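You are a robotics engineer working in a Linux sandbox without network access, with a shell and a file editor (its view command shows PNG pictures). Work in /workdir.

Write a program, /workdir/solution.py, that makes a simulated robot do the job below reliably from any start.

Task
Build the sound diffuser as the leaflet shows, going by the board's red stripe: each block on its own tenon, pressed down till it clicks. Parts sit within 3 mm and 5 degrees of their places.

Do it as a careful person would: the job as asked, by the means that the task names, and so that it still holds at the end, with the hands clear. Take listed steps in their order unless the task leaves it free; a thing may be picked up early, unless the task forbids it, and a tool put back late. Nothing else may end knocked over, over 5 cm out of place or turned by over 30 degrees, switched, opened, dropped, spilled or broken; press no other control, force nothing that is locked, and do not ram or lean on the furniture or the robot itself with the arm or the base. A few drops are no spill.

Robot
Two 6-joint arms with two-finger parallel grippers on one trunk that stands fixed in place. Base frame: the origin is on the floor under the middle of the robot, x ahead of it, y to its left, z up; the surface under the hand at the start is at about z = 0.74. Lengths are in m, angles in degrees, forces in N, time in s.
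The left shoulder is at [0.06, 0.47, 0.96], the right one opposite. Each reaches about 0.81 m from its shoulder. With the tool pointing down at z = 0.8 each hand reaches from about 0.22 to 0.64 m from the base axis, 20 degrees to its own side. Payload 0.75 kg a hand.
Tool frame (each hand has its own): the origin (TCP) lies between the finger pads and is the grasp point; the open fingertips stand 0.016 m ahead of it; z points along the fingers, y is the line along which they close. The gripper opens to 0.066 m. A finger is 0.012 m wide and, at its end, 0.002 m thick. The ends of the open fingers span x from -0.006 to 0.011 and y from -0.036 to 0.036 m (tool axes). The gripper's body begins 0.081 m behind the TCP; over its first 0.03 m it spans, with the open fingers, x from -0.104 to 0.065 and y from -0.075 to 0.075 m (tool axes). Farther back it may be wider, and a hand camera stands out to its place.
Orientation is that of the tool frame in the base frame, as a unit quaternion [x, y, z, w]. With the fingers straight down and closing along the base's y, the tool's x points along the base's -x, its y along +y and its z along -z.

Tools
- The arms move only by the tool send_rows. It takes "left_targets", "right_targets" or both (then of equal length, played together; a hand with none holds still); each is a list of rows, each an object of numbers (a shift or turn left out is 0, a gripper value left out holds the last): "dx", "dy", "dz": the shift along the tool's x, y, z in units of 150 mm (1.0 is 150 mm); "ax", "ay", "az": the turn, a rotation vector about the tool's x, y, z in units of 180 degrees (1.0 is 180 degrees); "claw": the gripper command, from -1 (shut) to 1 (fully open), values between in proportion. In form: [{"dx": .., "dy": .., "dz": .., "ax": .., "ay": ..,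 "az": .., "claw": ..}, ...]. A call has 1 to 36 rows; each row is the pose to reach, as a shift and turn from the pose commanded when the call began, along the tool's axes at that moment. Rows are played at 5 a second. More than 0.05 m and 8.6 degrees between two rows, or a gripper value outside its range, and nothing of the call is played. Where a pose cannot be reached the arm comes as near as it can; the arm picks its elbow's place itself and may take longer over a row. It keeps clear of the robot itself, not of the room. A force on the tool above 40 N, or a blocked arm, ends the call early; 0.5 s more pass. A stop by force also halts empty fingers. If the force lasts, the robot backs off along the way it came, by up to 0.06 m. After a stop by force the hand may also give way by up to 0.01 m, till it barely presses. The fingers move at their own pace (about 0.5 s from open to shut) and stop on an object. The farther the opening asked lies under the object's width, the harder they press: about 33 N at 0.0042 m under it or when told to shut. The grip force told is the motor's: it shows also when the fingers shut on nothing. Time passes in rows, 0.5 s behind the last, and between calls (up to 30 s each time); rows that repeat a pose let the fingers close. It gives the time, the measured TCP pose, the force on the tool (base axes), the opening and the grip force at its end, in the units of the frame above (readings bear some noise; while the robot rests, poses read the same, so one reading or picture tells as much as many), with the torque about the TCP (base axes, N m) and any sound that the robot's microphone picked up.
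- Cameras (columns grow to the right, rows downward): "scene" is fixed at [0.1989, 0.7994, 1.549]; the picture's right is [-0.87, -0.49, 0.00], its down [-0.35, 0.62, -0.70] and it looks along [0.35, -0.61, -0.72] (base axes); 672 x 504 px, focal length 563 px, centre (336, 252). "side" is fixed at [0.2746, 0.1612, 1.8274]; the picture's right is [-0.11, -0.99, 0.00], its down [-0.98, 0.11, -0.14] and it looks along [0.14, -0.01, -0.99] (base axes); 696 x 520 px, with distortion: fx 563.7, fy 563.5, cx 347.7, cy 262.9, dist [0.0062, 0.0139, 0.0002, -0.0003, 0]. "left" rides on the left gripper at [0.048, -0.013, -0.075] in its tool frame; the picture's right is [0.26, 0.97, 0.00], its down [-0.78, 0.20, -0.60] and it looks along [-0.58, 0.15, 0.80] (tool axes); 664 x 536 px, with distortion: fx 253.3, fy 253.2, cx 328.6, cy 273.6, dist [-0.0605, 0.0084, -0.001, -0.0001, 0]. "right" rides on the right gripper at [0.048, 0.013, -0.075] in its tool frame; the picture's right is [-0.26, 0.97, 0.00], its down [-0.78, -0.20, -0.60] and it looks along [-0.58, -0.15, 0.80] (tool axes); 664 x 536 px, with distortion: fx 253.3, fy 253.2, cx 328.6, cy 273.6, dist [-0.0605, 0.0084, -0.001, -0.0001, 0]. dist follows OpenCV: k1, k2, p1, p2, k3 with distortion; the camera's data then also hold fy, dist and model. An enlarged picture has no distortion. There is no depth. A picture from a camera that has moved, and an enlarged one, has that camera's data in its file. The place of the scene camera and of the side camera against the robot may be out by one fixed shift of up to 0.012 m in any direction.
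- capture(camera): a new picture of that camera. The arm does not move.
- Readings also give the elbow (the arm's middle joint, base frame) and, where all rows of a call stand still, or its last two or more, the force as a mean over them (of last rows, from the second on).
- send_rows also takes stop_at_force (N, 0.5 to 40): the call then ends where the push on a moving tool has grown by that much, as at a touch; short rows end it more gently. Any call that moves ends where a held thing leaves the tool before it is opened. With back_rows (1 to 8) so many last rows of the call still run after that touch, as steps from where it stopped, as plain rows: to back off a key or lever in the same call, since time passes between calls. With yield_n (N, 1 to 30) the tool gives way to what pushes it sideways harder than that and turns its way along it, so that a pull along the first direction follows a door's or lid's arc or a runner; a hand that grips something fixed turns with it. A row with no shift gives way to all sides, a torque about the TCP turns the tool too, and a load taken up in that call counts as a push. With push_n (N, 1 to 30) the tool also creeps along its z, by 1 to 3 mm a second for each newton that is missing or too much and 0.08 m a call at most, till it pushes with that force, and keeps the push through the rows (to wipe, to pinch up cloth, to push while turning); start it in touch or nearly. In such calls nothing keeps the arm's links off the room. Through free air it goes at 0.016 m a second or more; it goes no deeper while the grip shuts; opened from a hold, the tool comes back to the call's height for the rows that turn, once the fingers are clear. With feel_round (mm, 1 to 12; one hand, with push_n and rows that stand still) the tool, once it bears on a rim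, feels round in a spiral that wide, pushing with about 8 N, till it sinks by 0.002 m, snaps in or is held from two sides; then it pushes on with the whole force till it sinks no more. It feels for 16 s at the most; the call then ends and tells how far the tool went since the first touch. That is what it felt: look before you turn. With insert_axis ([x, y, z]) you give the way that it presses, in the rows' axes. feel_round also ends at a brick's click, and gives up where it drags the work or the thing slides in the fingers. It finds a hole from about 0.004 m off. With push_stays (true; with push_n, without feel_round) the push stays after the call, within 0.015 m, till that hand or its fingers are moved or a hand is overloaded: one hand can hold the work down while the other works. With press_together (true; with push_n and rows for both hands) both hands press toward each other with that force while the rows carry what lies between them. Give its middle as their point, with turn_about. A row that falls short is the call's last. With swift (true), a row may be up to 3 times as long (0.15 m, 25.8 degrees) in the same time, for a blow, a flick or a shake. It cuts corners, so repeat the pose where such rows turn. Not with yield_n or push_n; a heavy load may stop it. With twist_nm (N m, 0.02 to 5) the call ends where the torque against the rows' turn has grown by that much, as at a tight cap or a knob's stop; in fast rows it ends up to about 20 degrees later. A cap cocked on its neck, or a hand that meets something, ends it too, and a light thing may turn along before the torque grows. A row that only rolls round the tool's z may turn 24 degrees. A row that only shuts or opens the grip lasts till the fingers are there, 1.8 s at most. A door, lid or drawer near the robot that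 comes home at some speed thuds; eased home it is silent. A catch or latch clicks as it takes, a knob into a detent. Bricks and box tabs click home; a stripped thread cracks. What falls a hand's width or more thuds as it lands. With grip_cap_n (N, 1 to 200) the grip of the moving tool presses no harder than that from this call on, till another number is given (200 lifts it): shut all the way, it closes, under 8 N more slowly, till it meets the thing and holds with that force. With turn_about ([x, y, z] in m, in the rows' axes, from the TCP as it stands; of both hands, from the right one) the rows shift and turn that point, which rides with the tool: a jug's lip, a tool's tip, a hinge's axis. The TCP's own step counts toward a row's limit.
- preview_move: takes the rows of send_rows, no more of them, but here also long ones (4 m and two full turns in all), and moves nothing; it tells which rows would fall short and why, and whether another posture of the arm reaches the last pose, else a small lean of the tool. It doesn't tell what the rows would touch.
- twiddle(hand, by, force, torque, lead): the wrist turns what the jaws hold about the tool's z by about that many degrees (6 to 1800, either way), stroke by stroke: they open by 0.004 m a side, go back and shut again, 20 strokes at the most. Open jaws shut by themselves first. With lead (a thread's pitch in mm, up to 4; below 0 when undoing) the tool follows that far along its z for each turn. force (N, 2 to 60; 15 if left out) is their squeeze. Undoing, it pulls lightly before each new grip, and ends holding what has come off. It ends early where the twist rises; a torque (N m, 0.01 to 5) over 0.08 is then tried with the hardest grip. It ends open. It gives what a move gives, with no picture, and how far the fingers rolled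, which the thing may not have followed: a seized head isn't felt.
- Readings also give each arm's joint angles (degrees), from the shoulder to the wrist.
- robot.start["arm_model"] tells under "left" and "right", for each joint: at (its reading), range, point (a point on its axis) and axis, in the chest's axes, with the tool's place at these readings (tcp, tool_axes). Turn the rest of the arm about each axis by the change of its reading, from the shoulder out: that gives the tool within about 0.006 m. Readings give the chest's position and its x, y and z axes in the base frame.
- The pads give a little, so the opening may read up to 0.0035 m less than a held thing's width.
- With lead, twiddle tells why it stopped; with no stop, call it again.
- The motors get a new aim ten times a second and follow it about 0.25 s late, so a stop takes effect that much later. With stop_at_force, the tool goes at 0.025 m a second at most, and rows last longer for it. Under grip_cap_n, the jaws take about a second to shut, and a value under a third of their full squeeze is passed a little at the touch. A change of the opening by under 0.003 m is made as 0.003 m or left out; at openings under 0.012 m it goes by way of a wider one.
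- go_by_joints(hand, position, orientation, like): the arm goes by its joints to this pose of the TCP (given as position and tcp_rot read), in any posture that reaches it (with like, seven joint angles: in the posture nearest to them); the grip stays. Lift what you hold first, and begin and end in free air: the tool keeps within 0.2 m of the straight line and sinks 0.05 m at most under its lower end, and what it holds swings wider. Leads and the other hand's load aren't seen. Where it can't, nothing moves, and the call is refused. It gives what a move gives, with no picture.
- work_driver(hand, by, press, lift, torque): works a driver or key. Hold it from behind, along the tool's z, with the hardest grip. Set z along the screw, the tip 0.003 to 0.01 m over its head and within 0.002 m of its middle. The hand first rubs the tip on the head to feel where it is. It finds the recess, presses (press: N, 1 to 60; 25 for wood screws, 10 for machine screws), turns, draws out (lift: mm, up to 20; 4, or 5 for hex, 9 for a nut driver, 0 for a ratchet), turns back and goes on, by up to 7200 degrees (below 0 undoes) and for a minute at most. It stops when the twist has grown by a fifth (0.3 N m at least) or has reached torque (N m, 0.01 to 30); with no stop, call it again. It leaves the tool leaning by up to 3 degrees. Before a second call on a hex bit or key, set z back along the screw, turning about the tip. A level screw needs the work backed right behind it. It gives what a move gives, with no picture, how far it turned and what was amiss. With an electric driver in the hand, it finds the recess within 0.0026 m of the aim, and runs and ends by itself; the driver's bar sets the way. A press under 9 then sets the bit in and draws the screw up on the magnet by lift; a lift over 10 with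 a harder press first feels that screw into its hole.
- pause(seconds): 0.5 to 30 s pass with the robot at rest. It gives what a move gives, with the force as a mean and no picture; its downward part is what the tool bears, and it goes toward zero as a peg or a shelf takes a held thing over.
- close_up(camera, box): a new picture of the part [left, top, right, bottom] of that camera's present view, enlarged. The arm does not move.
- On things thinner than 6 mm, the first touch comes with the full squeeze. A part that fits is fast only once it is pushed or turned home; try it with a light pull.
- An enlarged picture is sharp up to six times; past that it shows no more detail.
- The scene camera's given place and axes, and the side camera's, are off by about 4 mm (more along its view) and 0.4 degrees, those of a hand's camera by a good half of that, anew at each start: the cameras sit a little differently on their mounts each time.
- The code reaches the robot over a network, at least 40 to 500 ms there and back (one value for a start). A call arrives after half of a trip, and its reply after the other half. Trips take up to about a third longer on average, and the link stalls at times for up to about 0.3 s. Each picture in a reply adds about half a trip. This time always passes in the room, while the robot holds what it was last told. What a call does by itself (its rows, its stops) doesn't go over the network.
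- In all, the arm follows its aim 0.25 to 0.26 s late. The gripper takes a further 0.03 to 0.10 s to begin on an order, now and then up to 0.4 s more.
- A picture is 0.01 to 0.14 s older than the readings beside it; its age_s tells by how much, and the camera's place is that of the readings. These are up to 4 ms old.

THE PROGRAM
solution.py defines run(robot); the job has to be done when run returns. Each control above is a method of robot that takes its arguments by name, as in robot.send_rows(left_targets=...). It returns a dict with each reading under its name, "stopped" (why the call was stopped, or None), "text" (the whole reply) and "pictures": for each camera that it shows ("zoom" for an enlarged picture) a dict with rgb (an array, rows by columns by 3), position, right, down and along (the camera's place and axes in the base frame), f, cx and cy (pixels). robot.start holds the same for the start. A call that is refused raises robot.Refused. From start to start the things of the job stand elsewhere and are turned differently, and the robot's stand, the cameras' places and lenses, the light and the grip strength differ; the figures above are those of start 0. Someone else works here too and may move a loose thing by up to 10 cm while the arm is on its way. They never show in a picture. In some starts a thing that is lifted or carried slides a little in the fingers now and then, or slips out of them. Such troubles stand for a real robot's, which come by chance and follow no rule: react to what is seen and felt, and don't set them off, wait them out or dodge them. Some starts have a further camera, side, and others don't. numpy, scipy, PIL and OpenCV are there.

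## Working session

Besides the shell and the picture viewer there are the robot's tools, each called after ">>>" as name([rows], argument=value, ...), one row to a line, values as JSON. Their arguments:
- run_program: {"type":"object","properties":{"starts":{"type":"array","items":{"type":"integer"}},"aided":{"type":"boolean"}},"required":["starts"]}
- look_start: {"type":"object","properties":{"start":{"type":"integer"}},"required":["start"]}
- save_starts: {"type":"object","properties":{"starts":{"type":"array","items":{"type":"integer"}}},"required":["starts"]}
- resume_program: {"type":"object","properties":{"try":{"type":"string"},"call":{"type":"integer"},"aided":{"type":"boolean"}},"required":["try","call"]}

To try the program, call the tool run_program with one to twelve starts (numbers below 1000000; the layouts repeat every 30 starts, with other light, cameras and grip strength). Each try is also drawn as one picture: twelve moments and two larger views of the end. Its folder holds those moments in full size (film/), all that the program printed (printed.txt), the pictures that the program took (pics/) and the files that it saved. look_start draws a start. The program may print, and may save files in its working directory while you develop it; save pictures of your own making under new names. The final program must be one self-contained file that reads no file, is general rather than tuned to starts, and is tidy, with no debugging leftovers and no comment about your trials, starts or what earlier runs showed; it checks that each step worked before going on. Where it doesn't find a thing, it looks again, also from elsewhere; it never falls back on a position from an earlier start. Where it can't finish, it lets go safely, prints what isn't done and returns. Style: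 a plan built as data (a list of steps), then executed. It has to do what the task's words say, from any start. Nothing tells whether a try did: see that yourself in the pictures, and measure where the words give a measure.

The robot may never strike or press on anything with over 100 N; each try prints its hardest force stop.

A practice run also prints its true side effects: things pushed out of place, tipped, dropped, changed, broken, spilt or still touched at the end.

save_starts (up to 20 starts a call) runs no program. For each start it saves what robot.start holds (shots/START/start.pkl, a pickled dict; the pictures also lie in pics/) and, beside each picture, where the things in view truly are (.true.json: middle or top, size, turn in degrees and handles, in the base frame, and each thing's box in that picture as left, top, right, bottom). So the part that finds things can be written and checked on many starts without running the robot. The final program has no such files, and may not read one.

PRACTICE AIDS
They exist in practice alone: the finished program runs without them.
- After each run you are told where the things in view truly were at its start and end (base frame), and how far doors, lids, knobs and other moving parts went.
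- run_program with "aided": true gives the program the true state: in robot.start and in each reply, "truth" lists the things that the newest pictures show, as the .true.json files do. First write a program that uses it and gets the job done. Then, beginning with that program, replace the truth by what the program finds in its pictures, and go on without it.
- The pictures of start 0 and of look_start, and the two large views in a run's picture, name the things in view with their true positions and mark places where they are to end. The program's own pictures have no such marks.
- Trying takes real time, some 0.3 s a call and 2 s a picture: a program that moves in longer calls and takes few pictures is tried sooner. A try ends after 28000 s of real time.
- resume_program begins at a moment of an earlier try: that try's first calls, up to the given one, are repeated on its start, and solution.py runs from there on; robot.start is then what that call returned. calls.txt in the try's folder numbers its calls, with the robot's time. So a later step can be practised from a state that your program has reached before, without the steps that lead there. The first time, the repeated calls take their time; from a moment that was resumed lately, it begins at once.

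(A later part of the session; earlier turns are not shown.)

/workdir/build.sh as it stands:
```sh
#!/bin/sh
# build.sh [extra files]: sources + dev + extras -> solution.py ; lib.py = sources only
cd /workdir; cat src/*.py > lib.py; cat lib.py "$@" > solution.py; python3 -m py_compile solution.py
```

```bash
cd /workdir; cat src/70_bench.py; cat ck.py; cat t15.py; cat old/exp_resume2.py; cat old/exp_inject.py
```

```text
# ---------------------------------------------------------------- looking and moving about

LOOKOUTS = [np.array([x, y, TABLE + 30 * MM]) for y in (0.58, 0.33, 0.08, -0.17) for x in (0.30, 0.47, 0.62)]


def upper_hull(values):
    """The indices at which a string drawn tight over the values touches them."""
    hull = []
    for i, value in enumerate(values):
        while len(hull) > 1 and (values[hull[-1]] - values[hull[-2]]) * (i - hull[-2]) <= (value - values[hull[-2]]) * (hull[-1] - hull[-2]) + 1e-9:
            hull.pop()
        hull.append(i)
    return hull


class Bench:
    """What the robot knows of the table, with the looks and moves that all steps share."""

    def __init__(self, robot):
        self.robot = robot
        self.arms = {side: Arm(robot, side) for side in ("left", "right")}
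        self.calibrated, self.parked = [], []
        self.ground, self.blocks = Ground(), []
        self.pattern = self.board = None

    def boxes(self, *but):
        """All known things but these blocks, cells or the whole board."""
        boxes = [block.box() for block in self.blocks if block not in but]
        if self.board and self.board not in but:
            boxes += [self.board.slab(), *(self.board.part(cell) for cell in self.board.pattern if cell not in but)]
        return boxes

    def relief(self, *but):
        return Relief(self.ground.heights, self.boxes(*but))

    def travel(self, arm, goal):
        """Takes the hand to the goal, over whatever stands on the way."""
        for other in self.arms.values():
            if other is not arm:
                self.park(other)
        if arm in self.parked:
            self.parked.remove(arm)
        self.cross(arm, goal)

    def cross(self, arm, goal):
        way = np.array([arm.pose, *(arm.links.pose(q + arm.offsets) for q in arm.route([goal], 10 * MM))])
        points = apply_each(way, hand_points(arm.width, arm.held))
        rise = np.maximum(self.relief().rise(points, 17.5 * MM).max(1) + 20 * MM, 0)
        if rise[0] > 8 * MM:
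            arm.move(raised(way[0], rise[0]), stride=25 * MM)
        arm.move(*(raised(way[i], rise[i]) for i in upper_hull(rise)[1:]))
        if rise[-1] > 3 * MM:
            arm.move(goal, stride=20 * MM)

    def park(self, arm):
        if arm not in self.parked:
            self.cross(arm, tool_down(arm.links.shoulder + (0.24, 0, 0.04), 0))
            self.parked.append(arm)

    def above(self, arm, M, least, margin=10 * MM):
        """The pose raised by at least so much, and as far as the hand needs to be clear of everything."""
        rise = self.relief().rise(apply(M, hand_points(arm.opening, arm.held)), margin).max()
        return raised(M, max(least, rise + 10 * MM))

    def look(self, arm):
        reply = self.robot.capture(camera=arm.side)
        picture = reply["pictures"][arm.side]
        arm.listen(reply)
        arm.sharpen(camera_pose(picture) @ inv(arm.mount_as_told), 0.15 * DEG)
        fingers = [apply(arm.pose, finger_corners(arm.width, sign)) for sign in (-1, 1)]
        view = View(picture, arm.pose @ arm.mount, fingers, arm.table_tones)
        arm.table_tones.append(view.table)
        return view

    def look_at(self, arm, point, distance, turn=0.0, least_lean=0.0):
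        """A picture of the point from the arm's camera, or None where the arm cannot get one."""
        M = arm.outlook(point, distance, turn, least_lean)
        if M is None:
            return None
        if arm.opening < FULL_OPENING and not arm.held:
            self.travel(arm, self.above(arm, arm.pose, 0))
            arm.grip(FULL_OPENING)
        self.travel(arm, self.above(arm, M, 0, 17.5 * MM))
        return self.look(arm)

    def nearest_arms(self, point):
        return sorted(self.calibrated, key=lambda arm: norm(point - arm.links.shoulder))

    def follow_board(self, view, others=(), wide=False):
        """The board as the picture shows it near where it was, or None; wide searches the whole table."""
        others = [*others, *self.boxes(self.board)]
        reach = np.clip(3 * MM * view.f / (view.eye[2] - BOARD_TOP), 3, 6)
        guesses = [search_board(view, self.board)[0]] if wide else []
        guesses += [nudged(self.board.pose, np.r_[x, y, 0, 0, 0, 0] * 4 * MM) for x in (0, -1, 1) for y in (0, -1, 1)]
        best = None
        for guess in guesses:
            found = fit_board(view, self.board, guess, spread(4, 2, 0.7, 1.5), others, reach)
            if found.seen > 150 and found.support > (best.support if best else 0.45):
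                best = found
            if best and best.support > 0.7:
                break
        if best:
            self.board.pose = level(best.pose, BOARD_TOP)
        return best

    def note_blocks(self, view, centre, radius):
        """Brings the list of loose blocks, and the map of the table, up to date from a picture."""
        doubted = []
        for block in sorted(self.blocks, key=lambda block: norm(block.at - view.eye)):
            others = self.boxes(block, *doubted)
            if norm((block.at - centre)[:2]) < radius and plain_to_see(view, block, others):
                seen = refit(view, block, others, self.ground)
                block.merit = (block.merit + seen.merit) / 2
                if seen.merit > 0.4:
                    block.pose = seen.pose
                else:
                    doubted.append(block)
        for new in find_blocks(view, centre, radius, self.boxes(*doubted), self.ground):
            rivals = [old for old in doubted if clash(view, old, new)]
            self.blocks = [block for block in self.blocks if block not in rivals] + [new]
            for old in rivals:
                doubted.remove(old)
                R = nearest_turn(new.pose[:3, :3], old.pose[:3, :3])
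                if old.kind == new.kind and abs(R[:, 2] @ new.pose[:3, 2]) > 0.9 and norm(old.at - new.at) < 15 * MM:
                    old.pose, old.merit, self.blocks[-1] = frame(R, new.at), new.merit, old
        self.blocks = [block for block in self.blocks if block not in doubted or block.merit > 0.3]
        for block in self.blocks:
            if block not in doubted and norm((block.at - centre)[:2]) < radius:
                settle_ends(view, block, self.boxes(block))
            block.pose = at_rest(block, self.ground.floor_at(block.at))
        self.ground.note(view, self.boxes())

    def survey(self, point, turns=(0,)):
        for arm, turn in itertools.product(self.nearest_arms(point), turns):
            view = self.look_at(arm, point, 0.3, turn)
            if view:
                return self.note_blocks(view, point, 0.24)

    def survey_askance(self, point):
        """Looks with the hand rolled, so that the fingers hide other spots."""
        self.survey(point, (80 * DEG, -80 * DEG, 0))

    def missing(self):
        """The kinds of which fewer loose blocks are known than the board still needs."""
        needed = [kind for cell, kind in self.board.pattern.items() if cell not in self.board.filled]
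        return [kind for kind in HEIGHTS if sum(block.kind == kind for block in self.blocks) < needed.count(kind)]

    def scrutinise(self, point, follow=True):
        """Looks at a place from three sides for missing blocks, which may lie askew or half hidden."""
        point, views = np.array([*np.clip(point[:2], *WORKSPACE), TABLE + 60 * MM]), []
        for arm, turn in itertools.product(self.nearest_arms(point), (0, 80 * DEG, -80 * DEG)):
            view = self.look_at(arm, point, 0.3, turn) if len(views) < 3 and self.missing() else None
            if view:
                views.append(view)
                self.note_blocks(view, point, 0.24)
        for kind in self.missing() if len(views) > 1 else []:
            stray, worth = find_stray(views, kind, point, 0.18, self.boxes(), self.ground)
            if stray.merit > 0.6 and worth > 0.05:
                for view in views:
                    settle_ends(view, stray, self.boxes())
                self.blocks.append(stray)
            elif follow and worth > 0.2:
                self.scrutinise(stray.at, False)

    def take_stock(self, near):
        """Looks round, first near the point, till every block that is still needed is accounted for."""
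        near = np.array([*np.clip(near[:2], *WORKSPACE), TABLE + 30 * MM])
        lookouts = sorted(LOOKOUTS, key=lambda point: norm(point - near))
        likely = [near, self.board.pose[:3, 3]]
        rounds = [(self.survey, [near]), (self.scrutinise, likely), (self.survey_askance, lookouts), (self.scrutinise, lookouts)]
        for look, points in rounds:
            for point in points:
                look(point)
                if not self.missing():
                    return
import os, sys; os.chdir('/tmp'); sys.path.insert(0,'/workdir')
exec(open('/workdir/lib.py').read()); exec(open('/workdir/dev.py').read())
def load(run, n):
    import glob
    return _load(glob.glob(f'/workdir/runs/{run}*')[0] + f'/ck_{n}.z', None)
from devview import *
ims=[]
for a in sys.argv[1:]:
    run,ns=a.split(':'); V=views(run)
    for n in ns.split(','):
        im=draw(V[int(n)]); cv2.putText(im,run[-2:],(10,70),0,1,(0,255,255),2); ims.append(im)
k=min(len(ims),2 if len(ims)<=4 else 3)
mont(ims,'/workdir/view/m.png',k,1500//max(k,2))

# ==== experiment: go on from a checkpoint
def experiment(robot):
    job = _load('/workdir/runs/036_start170/ck_435.z', robot)
    plan = [s for s in assembly(job.pattern) if len(s) > 2 and s[2] not in job.board.filled][:1]
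    print(execute(job, plan, 8))

# ==== experiment: blocks are let go now and then while carried
def experiment(robot):
    seed = int(abs(robot.start['left_position'][0] * 1e4 + robot.start['left_position'][2] * 7e4 + robot.start['right_position'][1] * 3e4))
    rng = np.random.default_rng(seed); st = dict(carry=False, n=0)
    cross, play = Bench.cross, Arm.play
    def _cross(self, arm, goal):
        st['carry'] = bool(arm.held) and rng.random() < 0.2 and st['n'] < 5
        try: cross(self, arm, goal)
        finally: st['carry'] = False
    def _play(self, poses):
        if not (st['carry'] and len(poses) >= 5 and norm(gap(poses[0], poses[-1])[:2]) > 0.05): return play(self, poses)
        st['carry'] = False; st['n'] += 1
        k = int(rng.integers(max(3, len(poses) // 3), len(poses) + 1)); real = self.robot
        class Spy:
            def send_rows(s, **kw):
                for r in list(kw.values())[0][-3:]: r['claw'] = 0.4
                return real.send_rows(**kw)
        self.robot = Spy()
        try: play(self, poses[:k])
        finally: self.robot = real
        play(self, [self.slack.commanded])
        log('DROPPED', self.held.kind, _fmt(self.pose)); raise Trouble('INJECTED drop')
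    Bench.cross, Arm.play = _cross, _play
    _run(robot)
```

```bash
cd /workdir; ./build.sh; wc solution.py; grep -n "log(\|experiment\|open(\|pickle" solution.py; cp -r src old/src_v039
```

```text
  2154  13547 107149 solution.py
525:    return cv2.transform(cv2.log(cv2.GaussianBlur(rgb.astype(np.float32), (0, 0), 0.7) + 12), mix)
898:                walls.append(cv2.log(power / (power + 0.22**2) + 0.03))
```

>>> run_program(starts=[1000,1001,1002,1003,1004,1005,1006,1007,1008,1009,1010,1011])

```text
start 1000: the program ran to its end; ended at 1123 s after 877 calls; force stops 0; side effects: none; picture: runs/039_start1000/film.png
truly, at the start (base frame, m): diffuser board middle [0.527, 0.225, 0.756], turned 4.0 degrees; low block middle [0.446, 0.577, 0.756], turned -87.0 degrees; low block middle [0.457, 0.005, 0.756], turned -78.0 degrees; low block middle [0.45, 0.502, 0.756], turned -87.0 degrees; low block middle [0.472, -0.066, 0.756], turned -78.0 degrees; low block middle [0.453, 0.431, 0.756], turned -87.0 degrees; short block middle [0.394, -0.152, 0.757], turned -12.0 degrees; short block middle [0.513, 0.579, 0.768], turned -87.0 degrees; short block middle [0.523, 0.017, 0.768], turned -78.0 degrees; short block middle [0.517, 0.508, 0.768], turned -87.0 degrees; medium block middle [0.537, -0.051, 0.78], turned -78.0 degrees; medium block middle [0.52, 0.436, 0.78], turned -87.0 degrees; medium block middle [0.553, -0.122, 0.78], turned -78.0 degrees; medium block middle [0.58, 0.581, 0.78], turned -87.0 degrees; medium block middle [0.589, 0.031, 0.78], turned -78.0 degrees; tall block middle [0.584, 0.511, 0.792], turned -87.0 degrees
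truly, at the end (base frame, m): diffuser board middle [0.361, 0.223, 0.756], turned 4.0 degrees; low block middle [0.284, 0.261, 0.774], turned -176.0 degrees; low block middle [0.4, 0.195, 0.774], turned 4.0 degrees; low block middle [0.429, 0.308, 0.774], turned -86.0 degrees; low block middle [0.366, 0.155, 0.774], turned 4.0 degrees; low block middle [0.324, 0.227, 0.774], turned -176.0 degrees; short block middle [0.287, 0.224, 0.786], turned 94.0 degrees; short block middle [0.356, 0.303, 0.786], turned -86.0 degrees; short block middle [0.329, 0.153, 0.786], turned -86.0 degrees; short block middle [0.432, 0.271, 0.786], turned -176.0 degrees; medium block middle [0.397, 0.231, 0.798], turned -86.0 degrees; medium block middle [0.282, 0.298, 0.798], turned -86.0 degrees; medium block middle [0.326, 0.19, 0.798], turned -86.0 degrees; medium block middle [0.358, 0.266, 0.798], turned -86.0 degrees; medium block middle [0.439, 0.16, 0.798], turned 94.0 degrees; tall block middle [0.393, 0.305, 0.81], turned -176.0 degrees
All blocks are fitted and have clicked.

start 1001: the program ran to its end; ended at 1039 s after 842 calls; force stops 0; side effects: none; picture: runs/039_start1001/film.png
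truly, at the start (base frame, m): diffuser board middle [0.525, 0.214, 0.756], turned -83.0 degrees; low block middle [0.438, 0.555, 0.756], turned -88.0 degrees; low block middle [0.47, 0.027, 0.756], turned -90.0 degrees; low block middle [0.441, 0.48, 0.756], turned -88.0 degrees; low block middle [0.47, -0.045, 0.756], turned -90.0 degrees; low block middle [0.444, 0.409, 0.756], turned -88.0 degrees; short block middle [0.387, -0.147, 0.757], turned -124.0 degrees; short block middle [0.505, 0.556, 0.768], turned -88.0 degrees; short block middle [0.537, 0.025, 0.768], turned -90.0 degrees; short block middle [0.508, 0.485, 0.768], turned -88.0 degrees; medium block middle [0.537, -0.044, 0.78], turned -90.0 degrees; medium block middle [0.511, 0.413, 0.78], turned -88.0 degrees; medium block middle [0.537, -0.117, 0.78], turned -90.0 degrees; medium block middle [0.572, 0.558, 0.78], turned -88.0 degrees; medium block middle [0.604, 0.025, 0.78], turned -90.0 degrees; tall block middle [0.575, 0.488, 0.792], turned -88.0 degrees
truly, at the end (base frame, m): diffuser board middle [0.354, 0.223, 0.756], turned -84.0 degrees; low block middle [0.442, 0.159, 0.774], turned -83.0 degrees; low block middle [0.328, 0.183, 0.774], turned 6.0 degrees; low block middle [0.389, 0.302, 0.774], turned -84.0 degrees; low block middle [0.287, 0.215, 0.774], turned -84.0 degrees; low block middle [0.356, 0.261, 0.774], turned -174.0 degrees; short block middle [0.352, 0.297, 0.786], turned 97.0 degrees; short block middle [0.434, 0.232, 0.786], turned -84.0 degrees; short block middle [0.283, 0.252, 0.786], turned -84.0 degrees; short block middle [0.406, 0.154, 0.786], turned -83.0 degrees; medium block middle [0.319, 0.256, 0.798], turned -84.0 degrees; medium block middle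 [0.426, 0.306, 0.798], turned -83.0 degrees; medium block middle [0.365, 0.187, 0.798], turned 6.0 degrees; medium block middle [0.397, 0.228, 0.798], turned -83.0 degrees; medium block middle [0.295, 0.142, 0.798], turned 96.0 degrees; tall block middle [0.438, 0.195, 0.81], turned -173.0 degrees
All blocks are fitted and have clicked.

start 1002: the program ran to its end; ended at 1450 s after 891 calls; force stops 0; side effects: none; picture: runs/039_start1002/film.png
truly, at the start (base frame, m): diffuser board middle [0.575, 0.125, 0.756], turned -97.0 degrees; low block middle [0.448, 0.469, 0.756], turned -83.0 degrees; low block middle [0.47, -0.073, 0.756], turned -90.0 degrees; low block middle [0.456, 0.395, 0.756], turned -83.0 degrees; low block middle [0.443, -0.163, 0.756], turned 87.0 degrees; low block middle [0.464, 0.324, 0.756], turned -83.0 degrees; short block middle [0.324, -0.176, 0.757], turned -147.0 degrees; short block middle [0.514, 0.476, 0.768], turned -83.0 degrees; short block middle [0.537, -0.075, 0.768], turned -90.0 degrees; short block middle [0.522, 0.405, 0.768], turned -83.0 degrees; medium block middle [0.537, -0.144, 0.78], turned -90.0 degrees; medium block middle [0.531, 0.333, 0.78], turned -83.0 degrees; medium block middle [0.537, -0.217, 0.78], turned -90.0 degrees; medium block middle [0.581, 0.483, 0.78], turned -83.0 degrees; medium block middle [0.604, -0.075, 0.78], turned -90.0 degrees; tall block middle [0.589, 0.413, 0.792], turned -83.0 degrees
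truly, at the end (base frame, m): diffuser board middle [0.32, 0.16, 0.756], turned -97.0 degrees; low block middle [0.39, 0.077, 0.774], turned -97.0 degrees; low block middle [0.252, 0.169, 0.774], turned -96.0 degrees; low block middle [0.371, 0.228, 0.774], turned -97.0 degrees; low block middle [0.284, 0.127, 0.774], turned 83.0 degrees; low block middle [0.33, 0.196, 0.774], turned -96.0 degrees; short block middle [0.335, 0.233, 0.786], turned 83.0 degrees; short block middle [0.399, 0.15, 0.786], turned -98.0 degrees; short block middle [0.257, 0.205, 0.786], turned 173.0 degrees; short block middle [0.353, 0.081, 0.786], turned -97.0 degrees; medium block middle [0.293, 0.201, 0.798], turned -98.0 degrees; medium block middle [0.408, 0.224, 0.798], turned -97.0 degrees; medium block middle [0.321, 0.123, 0.798], turned -7.0 degrees; medium block middle [0.362, 0.155, 0.798], turned -7.0 degrees; medium block middle [0.243, 0.095, 0.798], turned -8.0 degrees; tall block middle [0.394, 0.114, 0.81], turned -7.0 degrees
fit the cream block in row 5, column 3: the cream block is not where it was
All blocks are fitted and have clicked.

start 1003: the program ran to its end; ended at 1172 s after 911 calls; force stops 0; side effects: none; picture: runs/039_start1003/film.png
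truly, at the start (base frame, m): diffuser board middle [0.575, 0.128, 0.756], turned -106.0 degrees; low block middle [0.464, 0.487, 0.756], turned -92.0 degrees; low block middle [0.47, -0.073, 0.756], turned -90.0 degrees; low block middle [0.462, 0.412, 0.756], turned -92.0 degrees; low block middle [0.47, -0.145, 0.756], turned -90.0 degrees; low block middle [0.46, 0.341, 0.756], turned -92.0 degrees; short block middle [0.332, -0.192, 0.757], turned -31.0 degrees; short block middle [0.531, 0.484, 0.768], turned -92.0 degrees; short block middle [0.537, -0.075, 0.768], turned -90.0 degrees; short block middle [0.529, 0.413, 0.768], turned -92.0 degrees; medium block middle [0.537, -0.144, 0.78], turned -90.0 degrees; medium block middle [0.527, 0.34, 0.78], turned -92.0 degrees; medium block middle [0.537, -0.217, 0.78], turned -90.0 degrees; medium block middle [0.598, 0.481, 0.78], turned -92.0 degrees; medium block middle [0.604, -0.075, 0.78], turned -90.0 degrees; tall block middle [0.596, 0.411, 0.792], turned -92.0 degrees
truly, at the end (base frame, m): diffuser board middle [0.36, 0.183, 0.756], turned -105.0 degrees; low block middle [0.418, 0.091, 0.774], turned -105.0 degrees; low block middle [0.32, 0.155, 0.774], turned -15.0 degrees; low block middle [0.42, 0.244, 0.774], turned -105.0 degrees; low block middle [0.294, 0.2, 0.774], turned -105.0 degrees; low block middle [0.375, 0.217, 0.774], turned -105.0 degrees; short block middle [0.384, 0.253, 0.786], turned 165.0 degrees; short block middle [0.437, 0.163, 0.786], turned -105.0 degrees; short block middle [0.303, 0.236, 0.786], turned -104.0 degrees; short block middle [0.382, 0.1, 0.786], turned -105.0 degrees; medium block middle [0.339, 0.227, 0.798], turned -14.0 degrees; medium block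 middle [0.456, 0.234, 0.798], turned -105.0 degrees; medium block middle [0.356, 0.146, 0.798], turned -15.0 degrees; medium block middle [0.401, 0.172, 0.798], turned -14.0 degrees; medium block middle [0.275, 0.129, 0.798], turned -15.0 degrees; tall block middle [0.428, 0.127, 0.81], turned -15.0 degrees
fit the teal block in row 3, column 1: stopped in row 4 (left hand): the held thing left the tool; the commanded pose is now the measured one
fit the black block in row 4, column 3: stopped in row 4 (left hand): the held thing left the tool; the commanded pose is now the measured one
All blocks are fitted and have clicked.

start 1004: the program ran to its end; ended at 1128 s after 815 calls; force stops 0; side effects: none; picture: runs/039_start1004/film.png
truly, at the start (base frame, m): diffuser board middle [0.541, 0.231, 0.756], turned -95.0 degrees; low block middle [0.463, 0.585, 0.756], turned -95.0 degrees; low block middle [0.47, 0.027, 0.756], turned -90.0 degrees; low block middle [0.457, 0.51, 0.756], turned -95.0 degrees; low block middle [0.338, -0.081, 0.752], turned 5.0 degrees; low block middle [0.451, 0.44, 0.756], turned -95.0 degrees; short block middle [0.453, -0.116, 0.761], turned 87.0 degrees; short block middle [0.529, 0.578, 0.768], turned -95.0 degrees; short block middle [0.537, 0.025, 0.768], turned -90.0 degrees; short block middle [0.524, 0.508, 0.768], turned -95.0 degrees; medium block middle [0.537, -0.044, 0.78], turned -90.0 degrees; medium block middle [0.518, 0.436, 0.78], turned -95.0 degrees; medium block middle [0.537, -0.117, 0.78], turned -90.0 degrees; medium block middle [0.596, 0.573, 0.78], turned -95.0 degrees; medium block middle [0.604, 0.025, 0.78], turned -90.0 degrees; tall block middle [0.59, 0.503,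 0.792], turned -95.0 degrees
truly, at the end (base frame, m): diffuser board middle [0.357, 0.233, 0.756], turned -94.0 degrees; low block middle [0.431, 0.153, 0.774], turned -94.0 degrees; low block middle [0.289, 0.238, 0.774], turned -4.0 degrees; low block middle [0.405, 0.303, 0.774], turned -94.0 degrees; low block middle [0.323, 0.198, 0.774], turned -4.0 degrees; low block middle [0.366, 0.269, 0.774], turned -94.0 degrees; short block middle [0.368, 0.306, 0.786], turned 86.0 degrees; short block middle [0.437, 0.227, 0.786], turned -94.0 degrees; short block middle [0.292, 0.275, 0.786], turned 86.0 degrees; short block middle [0.394, 0.156, 0.786], turned -95.0 degrees; medium block middle [0.36, 0.196, 0.798], turned -5.0 degrees; medium block middle [0.442, 0.301, 0.798], turned -96.0 degrees; medium block middle [0.329, 0.272, 0.798], turned -3.0 degrees; medium block middle [0.4, 0.23, 0.798], turned -94.0 degrees; medium block middle [0.284, 0.164, 0.798], turned 85.0 degrees; tall block middle [0.403, 0.267, 0.81], turned -94.0 degrees
All blocks are fitted and have clicked.

start 1005: the program ran to its end; ended at 1360 s after 983 calls; force stops 0; side effects: none; picture: runs/039_start1005/film.png
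truly, at the start (base frame, m): diffuser board middle [0.544, 0.131, 0.756], turned -88.0 degrees; low block middle [0.457, 0.475, 0.756], turned -90.0 degrees; low block middle [0.446, -0.062, 0.756], turned -86.0 degrees; low block middle [0.457, 0.4, 0.756], turned -90.0 degrees; low block middle [0.45, -0.133, 0.756], turned -86.0 degrees; low block middle [0.458, 0.329, 0.756], turned -90.0 degrees; short block middle [0.432, -0.186, 0.761], turned -106.0 degrees; short block middle [0.524, 0.474, 0.768], turned -90.0 degrees; short block middle [0.512, -0.059, 0.768], turned -86.0 degrees; short block middle [0.524, 0.403, 0.768], turned -90.0 degrees; medium block middle [0.517, -0.128, 0.78], turned -86.0 degrees; medium block middle [0.525, 0.331, 0.78], turned -90.0 degrees; medium block middle [0.521, -0.201, 0.78], turned -86.0 degrees; medium block middle [0.591, 0.474, 0.78], turned -90.0 degrees; medium block middle [0.579, -0.055, 0.78], turned -86.0 degrees; tall block middle [0.591, 0.404, 0.792], turned -90.0 degrees
truly, at the end (base frame, m): diffuser board middle [0.314, 0.152, 0.756], turned -87.0 degrees; low block middle [0.354, 0.228, 0.774], turned -87.0 degrees; low block middle [0.285, 0.114, 0.774], turned 2.0 degrees; low block middle [0.398, 0.082, 0.774], turned -88.0 degrees; low block middle [0.246, 0.149, 0.774], turned -178.0 degrees; low block middle [0.319, 0.189, 0.774], turned -88.0 degrees; short block middle [0.317, 0.226, 0.786], turned 92.0 degrees; short block middle [0.394, 0.156, 0.786], turned -87.0 degrees; short block middle [0.245, 0.186, 0.786], turned -88.0 degrees; short block middle [0.361, 0.08, 0.786], turned -88.0 degrees; medium block middle [0.322, 0.115, 0.798], turned -88.0 degrees; medium block middle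 [0.391, 0.229, 0.798], turned -88.0 degrees; medium block middle [0.282, 0.188, 0.798], turned 93.0 degrees; medium block middle [0.357, 0.154, 0.798], turned -177.0 degrees; medium block middle [0.25, 0.075, 0.798], turned 2.0 degrees; tall block middle [0.396, 0.119, 0.81], turned -88.0 degrees
fit the orange block in row 2, column 3: stopped in row 4 (left hand): the held thing left the tool; the commanded pose is now the measured one
fit the orange block in row 4, column 2: stopped in row 4 (left hand): the held thing left the tool; the commanded pose is now the measured one
fit the black block in row 1, column 4: stopped in row 4 (left hand): the held thing left the tool; the commanded pose is now the measured one
fit the black block in row 4, column 3: stopped in row 4 (right hand): the held thing left the tool; the commanded pose is now the measured one
All blocks are fitted and have clicked.

start 1006: the program ran to its end; ended at 1134 s after 832 calls; force stops 0; side effects: none; picture: runs/039_start1006/film.png
truly, at the start (base frame, m): diffuser board middle [0.599, 0.216, 0.756], turned 5.0 degrees; low block middle [0.47, 0.578, 0.756], turned -90.0 degrees; low block middle [0.46, 0.014, 0.756], turned -89.0 degrees; low block middle [0.47, 0.503, 0.756], turned -90.0 degrees; low block middle [0.461, -0.058, 0.756], turned -89.0 degrees; low block middle [0.47, 0.432, 0.756], turned -90.0 degrees; short block middle [0.462, -0.131, 0.768], turned -89.0 degrees; short block middle [0.537, 0.577, 0.768], turned -90.0 degrees; short block middle [0.527, 0.012, 0.768], turned -89.0 degrees; short block middle [0.537, 0.506, 0.768], turned -90.0 degrees; medium block middle [0.528, -0.057, 0.78], turned -89.0 degrees; medium block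 middle [0.537, 0.433, 0.78], turned -90.0 degrees; medium block middle [0.529, -0.13, 0.78], turned -89.0 degrees; medium block middle [0.604, 0.576, 0.78], turned -90.0 degrees; medium block middle [0.594, 0.013, 0.78], turned -89.0 degrees; tall block middle [0.604, 0.506, 0.792], turned -90.0 degrees
truly, at the end (base frame, m): diffuser board middle [0.343, 0.219, 0.756], turned 5.0 degrees; low block middle [0.265, 0.255, 0.774], turned -175.0 degrees; low block middle [0.349, 0.152, 0.774], turned -84.0 degrees; low block middle [0.409, 0.305, 0.774], turned -85.0 degrees; low block middle [0.383, 0.192, 0.774], turned -85.0 degrees; low block middle [0.306, 0.222, 0.774], turned -175.0 degrees; short block middle [0.269, 0.219, 0.786], turned -85.0 degrees; short block middle [0.336, 0.299, 0.786], turned -85.0 degrees; short block middle [0.312, 0.148, 0.786], turned -175.0 degrees; short block middle [0.413, 0.269, 0.786], turned -175.0 degrees; medium block middle [0.379, 0.229, 0.798], turned 5.0 degrees; medium block middle [0.262, 0.292, 0.798], turned 94.0 degrees; medium block middle [0.309, 0.185, 0.798], turned 4.0 degrees; medium block middle [0.339, 0.262, 0.798], turned -85.0 degrees; medium block middle [0.423, 0.158, 0.798], turned 95.0 degrees; tall block middle [0.373, 0.302, 0.81], turned -85.0 degrees
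All blocks are fitted and have clicked.

start 1007: the program ran to its end; ended at 1111 s after 889 calls; force stops 0; side effects: none; picture: runs/039_start1007/film.png
truly, at the start (base frame, m): diffuser board middle [0.515, 0.222, 0.756], turned -83.0 degrees; low block middle [0.451, 0.57, 0.756], turned -92.0 degrees; low block middle [0.451, 0.017, 0.756], turned -87.0 degrees; low block middle [0.448, 0.495, 0.756], turned -92.0 degrees; low block middle [0.454, -0.055, 0.756], turned -87.0 degrees; low block middle [0.445, 0.424, 0.756], turned -92.0 degrees; short block middle [0.459, -0.108, 0.761], turned 105.0 degrees; short block middle [0.518, 0.566, 0.768], turned -92.0 degrees; short block middle [0.518, 0.018, 0.768], turned -87.0 degrees; short block middle [0.515, 0.495, 0.768], turned -92.0 degrees; medium block middle [0.521, -0.051, 0.78], turned -87.0 degrees; medium block middle [0.512, 0.423, 0.78], turned -92.0 degrees; medium block middle [0.525, -0.124, 0.78], turned -87.0 degrees; medium block middle [0.585, 0.563, 0.78], turned -92.0 degrees; medium block middle [0.584, 0.021, 0.78], turned -87.0 degrees; tall block middle [0.582, 0.492, 0.792], turned -92.0 degrees
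truly, at the end (base frame, m): diffuser board middle [0.361, 0.229, 0.756], turned -84.0 degrees; low block middle [0.448, 0.164, 0.774], turned -84.0 degrees; low block middle [0.334, 0.189, 0.774], turned -84.0 degrees; low block middle [0.395, 0.307, 0.774], turned -84.0 degrees; low block middle [0.293, 0.222, 0.774], turned -174.0 degrees; low block middle [0.363, 0.267, 0.774], turned -84.0 degrees; short block middle [0.289, 0.259, 0.786], turned 6.0 degrees; short block middle [0.44, 0.238, 0.786], turned -84.0 degrees; short block middle [0.359, 0.303, 0.786], turned -174.0 degrees; short block middle [0.411, 0.16, 0.786], turned -84.0 degrees; medium block middle [0.326, 0.263, 0.798], turned -85.0 degrees; medium block middle [0.432, 0.311, 0.798], turned 6.0 degrees; medium block middle [0.371, 0.193, 0.798], turned 96.0 degrees; medium block middle [0.403, 0.234, 0.798], turned -174.0 degrees; medium block middle [0.301, 0.148, 0.798], turned 96.0 degrees; tall block middle [0.399, 0.271, 0.81], turned -83.0 degrees
fit the cream block in row 5, column 3: the cream block is not where it was
fit the orange block in row 1, column 1: stopped in row 5 (left hand): the held thing left the tool; the commanded pose is now the measured one
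All blocks are fitted and have clicked.

start 1008: the program ran to its end; ended at 1366 s after 851 calls; force stops 0; side effects: none; picture: runs/039_start1008/film.png
truly, at the start (base frame, m): diffuser board middle [0.508, 0.212, 0.756], turned -88.0 degrees; low block middle [0.449, 0.556, 0.756], turned -86.0 degrees; low block middle [0.47, 0.027, 0.756], turned -90.0 degrees; low block middle [0.455, 0.481, 0.756], turned -86.0 degrees; low block middle [0.452, -0.066, 0.756], turned -172.0 degrees; low block middle [0.46, 0.41, 0.756], turned -86.0 degrees; short block middle [0.312, -0.064, 0.757], turned 140.0 degrees; short block middle [0.516, 0.56, 0.768], turned -86.0 degrees; short block middle [0.537, 0.025, 0.768], turned -90.0 degrees; short block middle [0.521, 0.489, 0.768], turned -86.0 degrees; medium block middle [0.537, -0.044, 0.78], turned -90.0 degrees; medium block middle [0.527, 0.417, 0.78], turned -86.0 degrees; medium block middle [0.537, -0.117, 0.78], turned -90.0 degrees; medium block middle [0.582, 0.564, 0.78], turned -86.0 degrees; medium block middle [0.604, 0.025, 0.78], turned -90.0 degrees; tall block middle [0.588, 0.494, 0.792], turned -86.0 degrees
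truly, at the end (base frame, m): diffuser board middle [0.362, 0.231, 0.756], turned -89.0 degrees; low block middle [0.443, 0.159, 0.774], turned -89.0 degrees; low block middle [0.332, 0.194, 0.774], turned 1.0 degrees; low block middle [0.404, 0.306, 0.774], turned -89.0 degrees; low block middle [0.294, 0.23, 0.774], turned 180.0 degrees; low block middle [0.367, 0.269, 0.774], turned -179.0 degrees; short block middle [0.293, 0.267, 0.786], turned -89.0 degrees; short block middle [0.442, 0.233, 0.786], turned -89.0 degrees; short block middle [0.367, 0.306, 0.786], turned -179.0 degrees; short block middle [0.406, 0.158, 0.786], turned -89.0 degrees; medium block middle [0.369, 0.195, 0.798], turned 1.0 degrees; medium block middle [0.441, 0.307, 0.798], turned -89.0 degrees; medium block middle [0.33, 0.268, 0.798], turned 1.0 degrees; medium block middle [0.405, 0.232, 0.798], turned -179.0 degrees; medium block middle [0.295, 0.156, 0.798], turned 91.0 degrees; tall block middle [0.443, 0.196, 0.81], turned 1.0 degrees
All blocks are fitted and have clicked.

start 1009: the program ran to its end; ended at 1222 s after 909 calls; force stops 0; side effects: none; picture: runs/039_start1009/film.png
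truly, at the start (base frame, m): diffuser board middle [0.551, 0.138, 0.756], turned 169.0 degrees; low block middle [0.455, 0.48, 0.756], turned -89.0 degrees; low block middle [0.458, -0.076, 0.756], turned -92.0 degrees; low block middle [0.457, 0.405, 0.756], turned -89.0 degrees; low block middle [0.455, -0.148, 0.756], turned -92.0 degrees; low block middle [0.459, 0.334, 0.756], turned -89.0 degrees; short block middle [0.44, -0.207, 0.761], turned -15.0 degrees; short block middle [0.522, 0.48, 0.768], turned -89.0 degrees; short block middle [0.525, -0.081, 0.768], turned -92.0 degrees; short block middle [0.524, 0.409, 0.768], turned -89.0 degrees; medium block middle [0.522, -0.15, 0.78], turned -92.0 degrees; medium block middle [0.526, 0.337, 0.78], turned -89.0 degrees; medium block middle [0.519, -0.223, 0.78], turned -92.0 degrees; medium block middle [0.589, 0.481, 0.78], turned -89.0 degrees; medium block middle [0.592, -0.084, 0.78], turned -92.0 degrees; tall block middle [0.591, 0.41, 0.792], turned -89.0 degrees
truly, at the end (base frame, m): diffuser board middle [0.331, 0.17, 0.756], turned 169.0 degrees; low block middle [0.244, 0.105, 0.774], turned 169.0 degrees; low block middle [0.344, 0.237, 0.774], turned -101.0 degrees; low block middle [0.396, 0.114, 0.774], turned 79.0 degrees; low block middle [0.301, 0.207, 0.774], turned -101.0 degrees; low block middle [0.367, 0.157, 0.774], turned -101.0 degrees; short block middle [0.403, 0.15, 0.786], turned -10.0 degrees; short block middle [0.317, 0.091, 0.786], turned 170.0 degrees; short block middle [0.38, 0.23, 0.786], turned -10.0 degrees; short block middle [0.251, 0.141, 0.786], turned 169.0 degrees; medium block middle [0.373, 0.193, 0.798], turned -11.0 degrees; medium block middle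 [0.389, 0.078, 0.798], turned -100.0 degrees; medium block middle [0.294, 0.171, 0.798], turned -10.0 degrees; medium block middle [0.323, 0.127, 0.798], turned 79.0 degrees; medium block middle [0.271, 0.25, 0.798], turned 80.0 degrees; tall block middle [0.28, 0.098, 0.81], turned -101.0 degrees
fit the cream block in row 3, column 2: the cream block is not where it was
fit the teal block in row 3, column 1: stopped in row 4 (left hand): the held thing left the tool; the commanded pose is now the measured one
All blocks are fitted and have clicked.

start 1010: the program ran to its end; ended at 1230 s after 887 calls; force stops 0; side effects: none; picture: runs/039_start1010/film.png
truly, at the start (base frame, m): diffuser board middle [0.569, 0.235, 0.756], turned -97.0 degrees; low block middle [0.442, 0.573, 0.756], turned -85.0 degrees; low block middle [0.47, 0.027, 0.756], turned -90.0 degrees; low block middle [0.449, 0.499, 0.756], turned -85.0 degrees; low block middle [0.37, -0.041, 0.752], turned -126.0 degrees; low block middle [0.455, 0.428, 0.756], turned -85.0 degrees; short block middle [0.334, -0.157, 0.757], turned -88.0 degrees; short block middle [0.509, 0.578, 0.768], turned -85.0 degrees; short block middle [0.537, 0.025, 0.768], turned -90.0 degrees; short block middle [0.515, 0.508, 0.768], turned -85.0 degrees; medium block middle [0.537, -0.044, 0.78], turned -90.0 degrees; medium block middle [0.522, 0.436, 0.78], turned -85.0 degrees; medium block middle [0.537, -0.117, 0.78], turned -90.0 degrees; medium block middle [0.575, 0.584, 0.78], turned -85.0 degrees; medium block middle [0.604, 0.025, 0.78], turned -90.0 degrees; tall block middle [0.582, 0.514, 0.792], turned -85.0 degrees
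truly, at the end (base frame, m): diffuser board middle [0.355, 0.229, 0.756], turned -99.0 degrees; low block middle [0.421, 0.143, 0.774], turned -99.0 degrees; low block middle [0.288, 0.24, 0.774], turned 171.0 degrees; low block middle [0.409, 0.295, 0.774], turned -99.0 degrees; low block middle [0.318, 0.198, 0.774], turned 171.0 degrees; low block middle [0.367, 0.265, 0.774], turned -100.0 degrees; short block middle [0.373, 0.301, 0.786], turned -10.0 degrees; short block middle [0.434, 0.216, 0.786], turned -99.0 degrees; short block middle [0.294, 0.277, 0.786], turned 171.0 degrees; short block middle [0.385, 0.149, 0.786], turned -99.0 degrees; medium block middle [0.33, 0.271, 0.798], turned 80.0 degrees; medium block middle [0.446, 0.289, 0.798], turned -100.0 degrees; medium block middle [0.355, 0.192, 0.798], turned -9.0 degrees; medium block middle [0.397, 0.222, 0.798], turned 171.0 degrees; medium block middle [0.275, 0.167, 0.798], turned 81.0 degrees; tall block middle [0.427, 0.179, 0.81], turned 171.0 degrees
draw the board into reach: the board is not where it was
fit the orange block in row 4, column 2: stopped in row 4 (right hand): the held thing left the tool; the commanded pose is now the measured one
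All blocks are fitted and have clicked.

start 1011: the program ran to its end; ended at 1405 s after 863 calls; force stops 0; side effects: none; picture: runs/039_start1011/film.png
truly, at the start (base frame, m): diffuser board middle [0.586, 0.181, 0.756], turned 13.0 degrees; low block middle [0.47, 0.528, 0.756], turned -90.0 degrees; low block middle [0.45, -0.031, 0.756], turned -87.0 degrees; low block middle [0.47, 0.453, 0.756], turned -90.0 degrees; low block middle [0.453, -0.102, 0.756], turned -87.0 degrees; low block middle [0.47, 0.382, 0.756], turned -90.0 degrees; short block middle [0.44, -0.182, 0.761], turned 58.0 degrees; short block middle [0.537, 0.527, 0.768], turned -90.0 degrees; short block middle [0.517, -0.029, 0.768], turned -87.0 degrees; short block middle [0.537, 0.456, 0.768], turned -90.0 degrees; medium block middle [0.52, -0.098, 0.78], turned -87.0 degrees; medium block middle [0.537, 0.383, 0.78], turned -90.0 degrees; medium block middle [0.523, -0.171, 0.78], turned -87.0 degrees; medium block middle [0.604, 0.526, 0.78], turned -90.0 degrees; medium block middle [0.584, -0.027, 0.78], turned -87.0 degrees; tall block middle [0.604, 0.456, 0.792], turned -90.0 degrees
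truly, at the end (base frame, m): diffuser board middle [0.334, 0.197, 0.756], turned 13.0 degrees; low block middle [0.388, 0.292, 0.774], turned -77.0 degrees; low block middle [0.377, 0.175, 0.774], turned -77.0 degrees; low block middle [0.252, 0.222, 0.774], turned 103.0 degrees; low block middle [0.349, 0.131, 0.774], turned -77.0 degrees; low block middle [0.296, 0.194, 0.774], turned -77.0 degrees; short block middle [0.26, 0.186, 0.786], turned -77.0 degrees; short block middle [0.316, 0.275, 0.786], turned -77.0 degrees; short block middle [0.313, 0.122, 0.786], turned 13.0 degrees; short block middle [0.396, 0.255, 0.786], turned -167.0 degrees; medium block middle [0.368, 0.211, 0.798], turned -77.0 degrees; medium block middle [0.244, 0.258, 0.798], turned 102.0 degrees; medium block middle [0.305, 0.158, 0.798], turned -77.0 degrees; medium block middle [0.324, 0.239, 0.798], turned -167.0 degrees; medium block middle [0.421, 0.147, 0.798], turned 13.0 degrees; tall block middle [0.288, 0.23, 0.81], turned -166.0 degrees
All blocks are fitted and have clicked.
```

```bash
cd /workdir; ls runs/039_start1000 runs/039_start1000/film; ls runs/039_start1000/pics | tail -8; python3 -c "
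from PIL import Image
print(Image.open('runs/039_start1000/film.png').size)"
```

```text
runs/039_start1000:
calls.txt
film
film.png
pics
printed.txt
solution.py

runs/039_start1000/film:
00_0s.png
01_26s.png
02_76s.png
03_114s.png
04_184s.png
05_257s.png
06_397s.png
07_543s.png
08_668s.png
09_783s.png
10_963s.png
11_1123s.png
918_left.json
918_left.png
922_left.json
922_left.png
932_left.json
932_left.png
934_left.json
934_left.png
(1280, 1000)
```

View /workdir/runs/039_start1005/film.png

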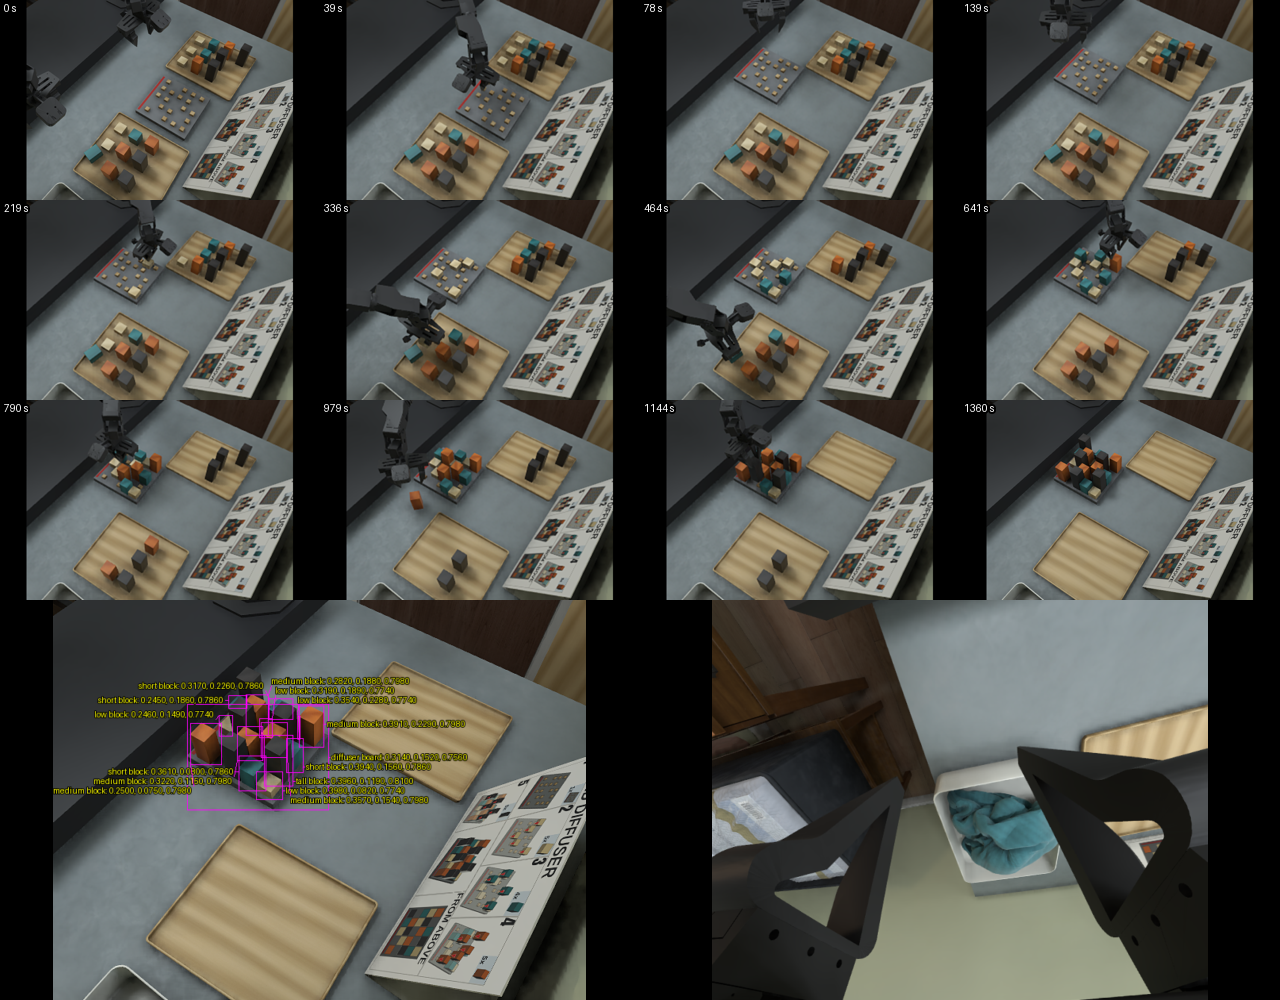

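```bash
cd /workdir; cat > t30.py <<'E'
import sys, glob, json, cv2, numpy as np
ims=[]
for d in sorted(glob.glob(f'/workdir/runs/{sys.argv[1]}_*')):
    f=sorted(glob.glob(d+'/pics/*_left.png'), key=lambda s:int(s.split('/')[-1].split('_')[0]))[-1]
    im=cv2.imread(f); h,w=im.shape[:2]
    c=im[max(0,int(h*0.10)):int(h*0.70), int(w*0.25):int(w*0.75)]
    c=cv2.resize(c,(400,388),interpolation=cv2.INTER_CUBIC)
    c=np.clip((c/255.)**0.7*255,0,255).astype(np.uint8)
    cv2.putText(c,d.split('start')[-1],(5,20),0,0.7,(0,255,255),2); ims.append(c)
while len(ims)%4: ims.append(np.zeros_like(ims[0]))
cv2.imwrite('/workdir/view/ends.png',np.vstack([np.hstack(ims[i:i+4]) for i in range(0,len(ims),4)]))
E
python3 t30.py 039
```

```text
(no output)
```

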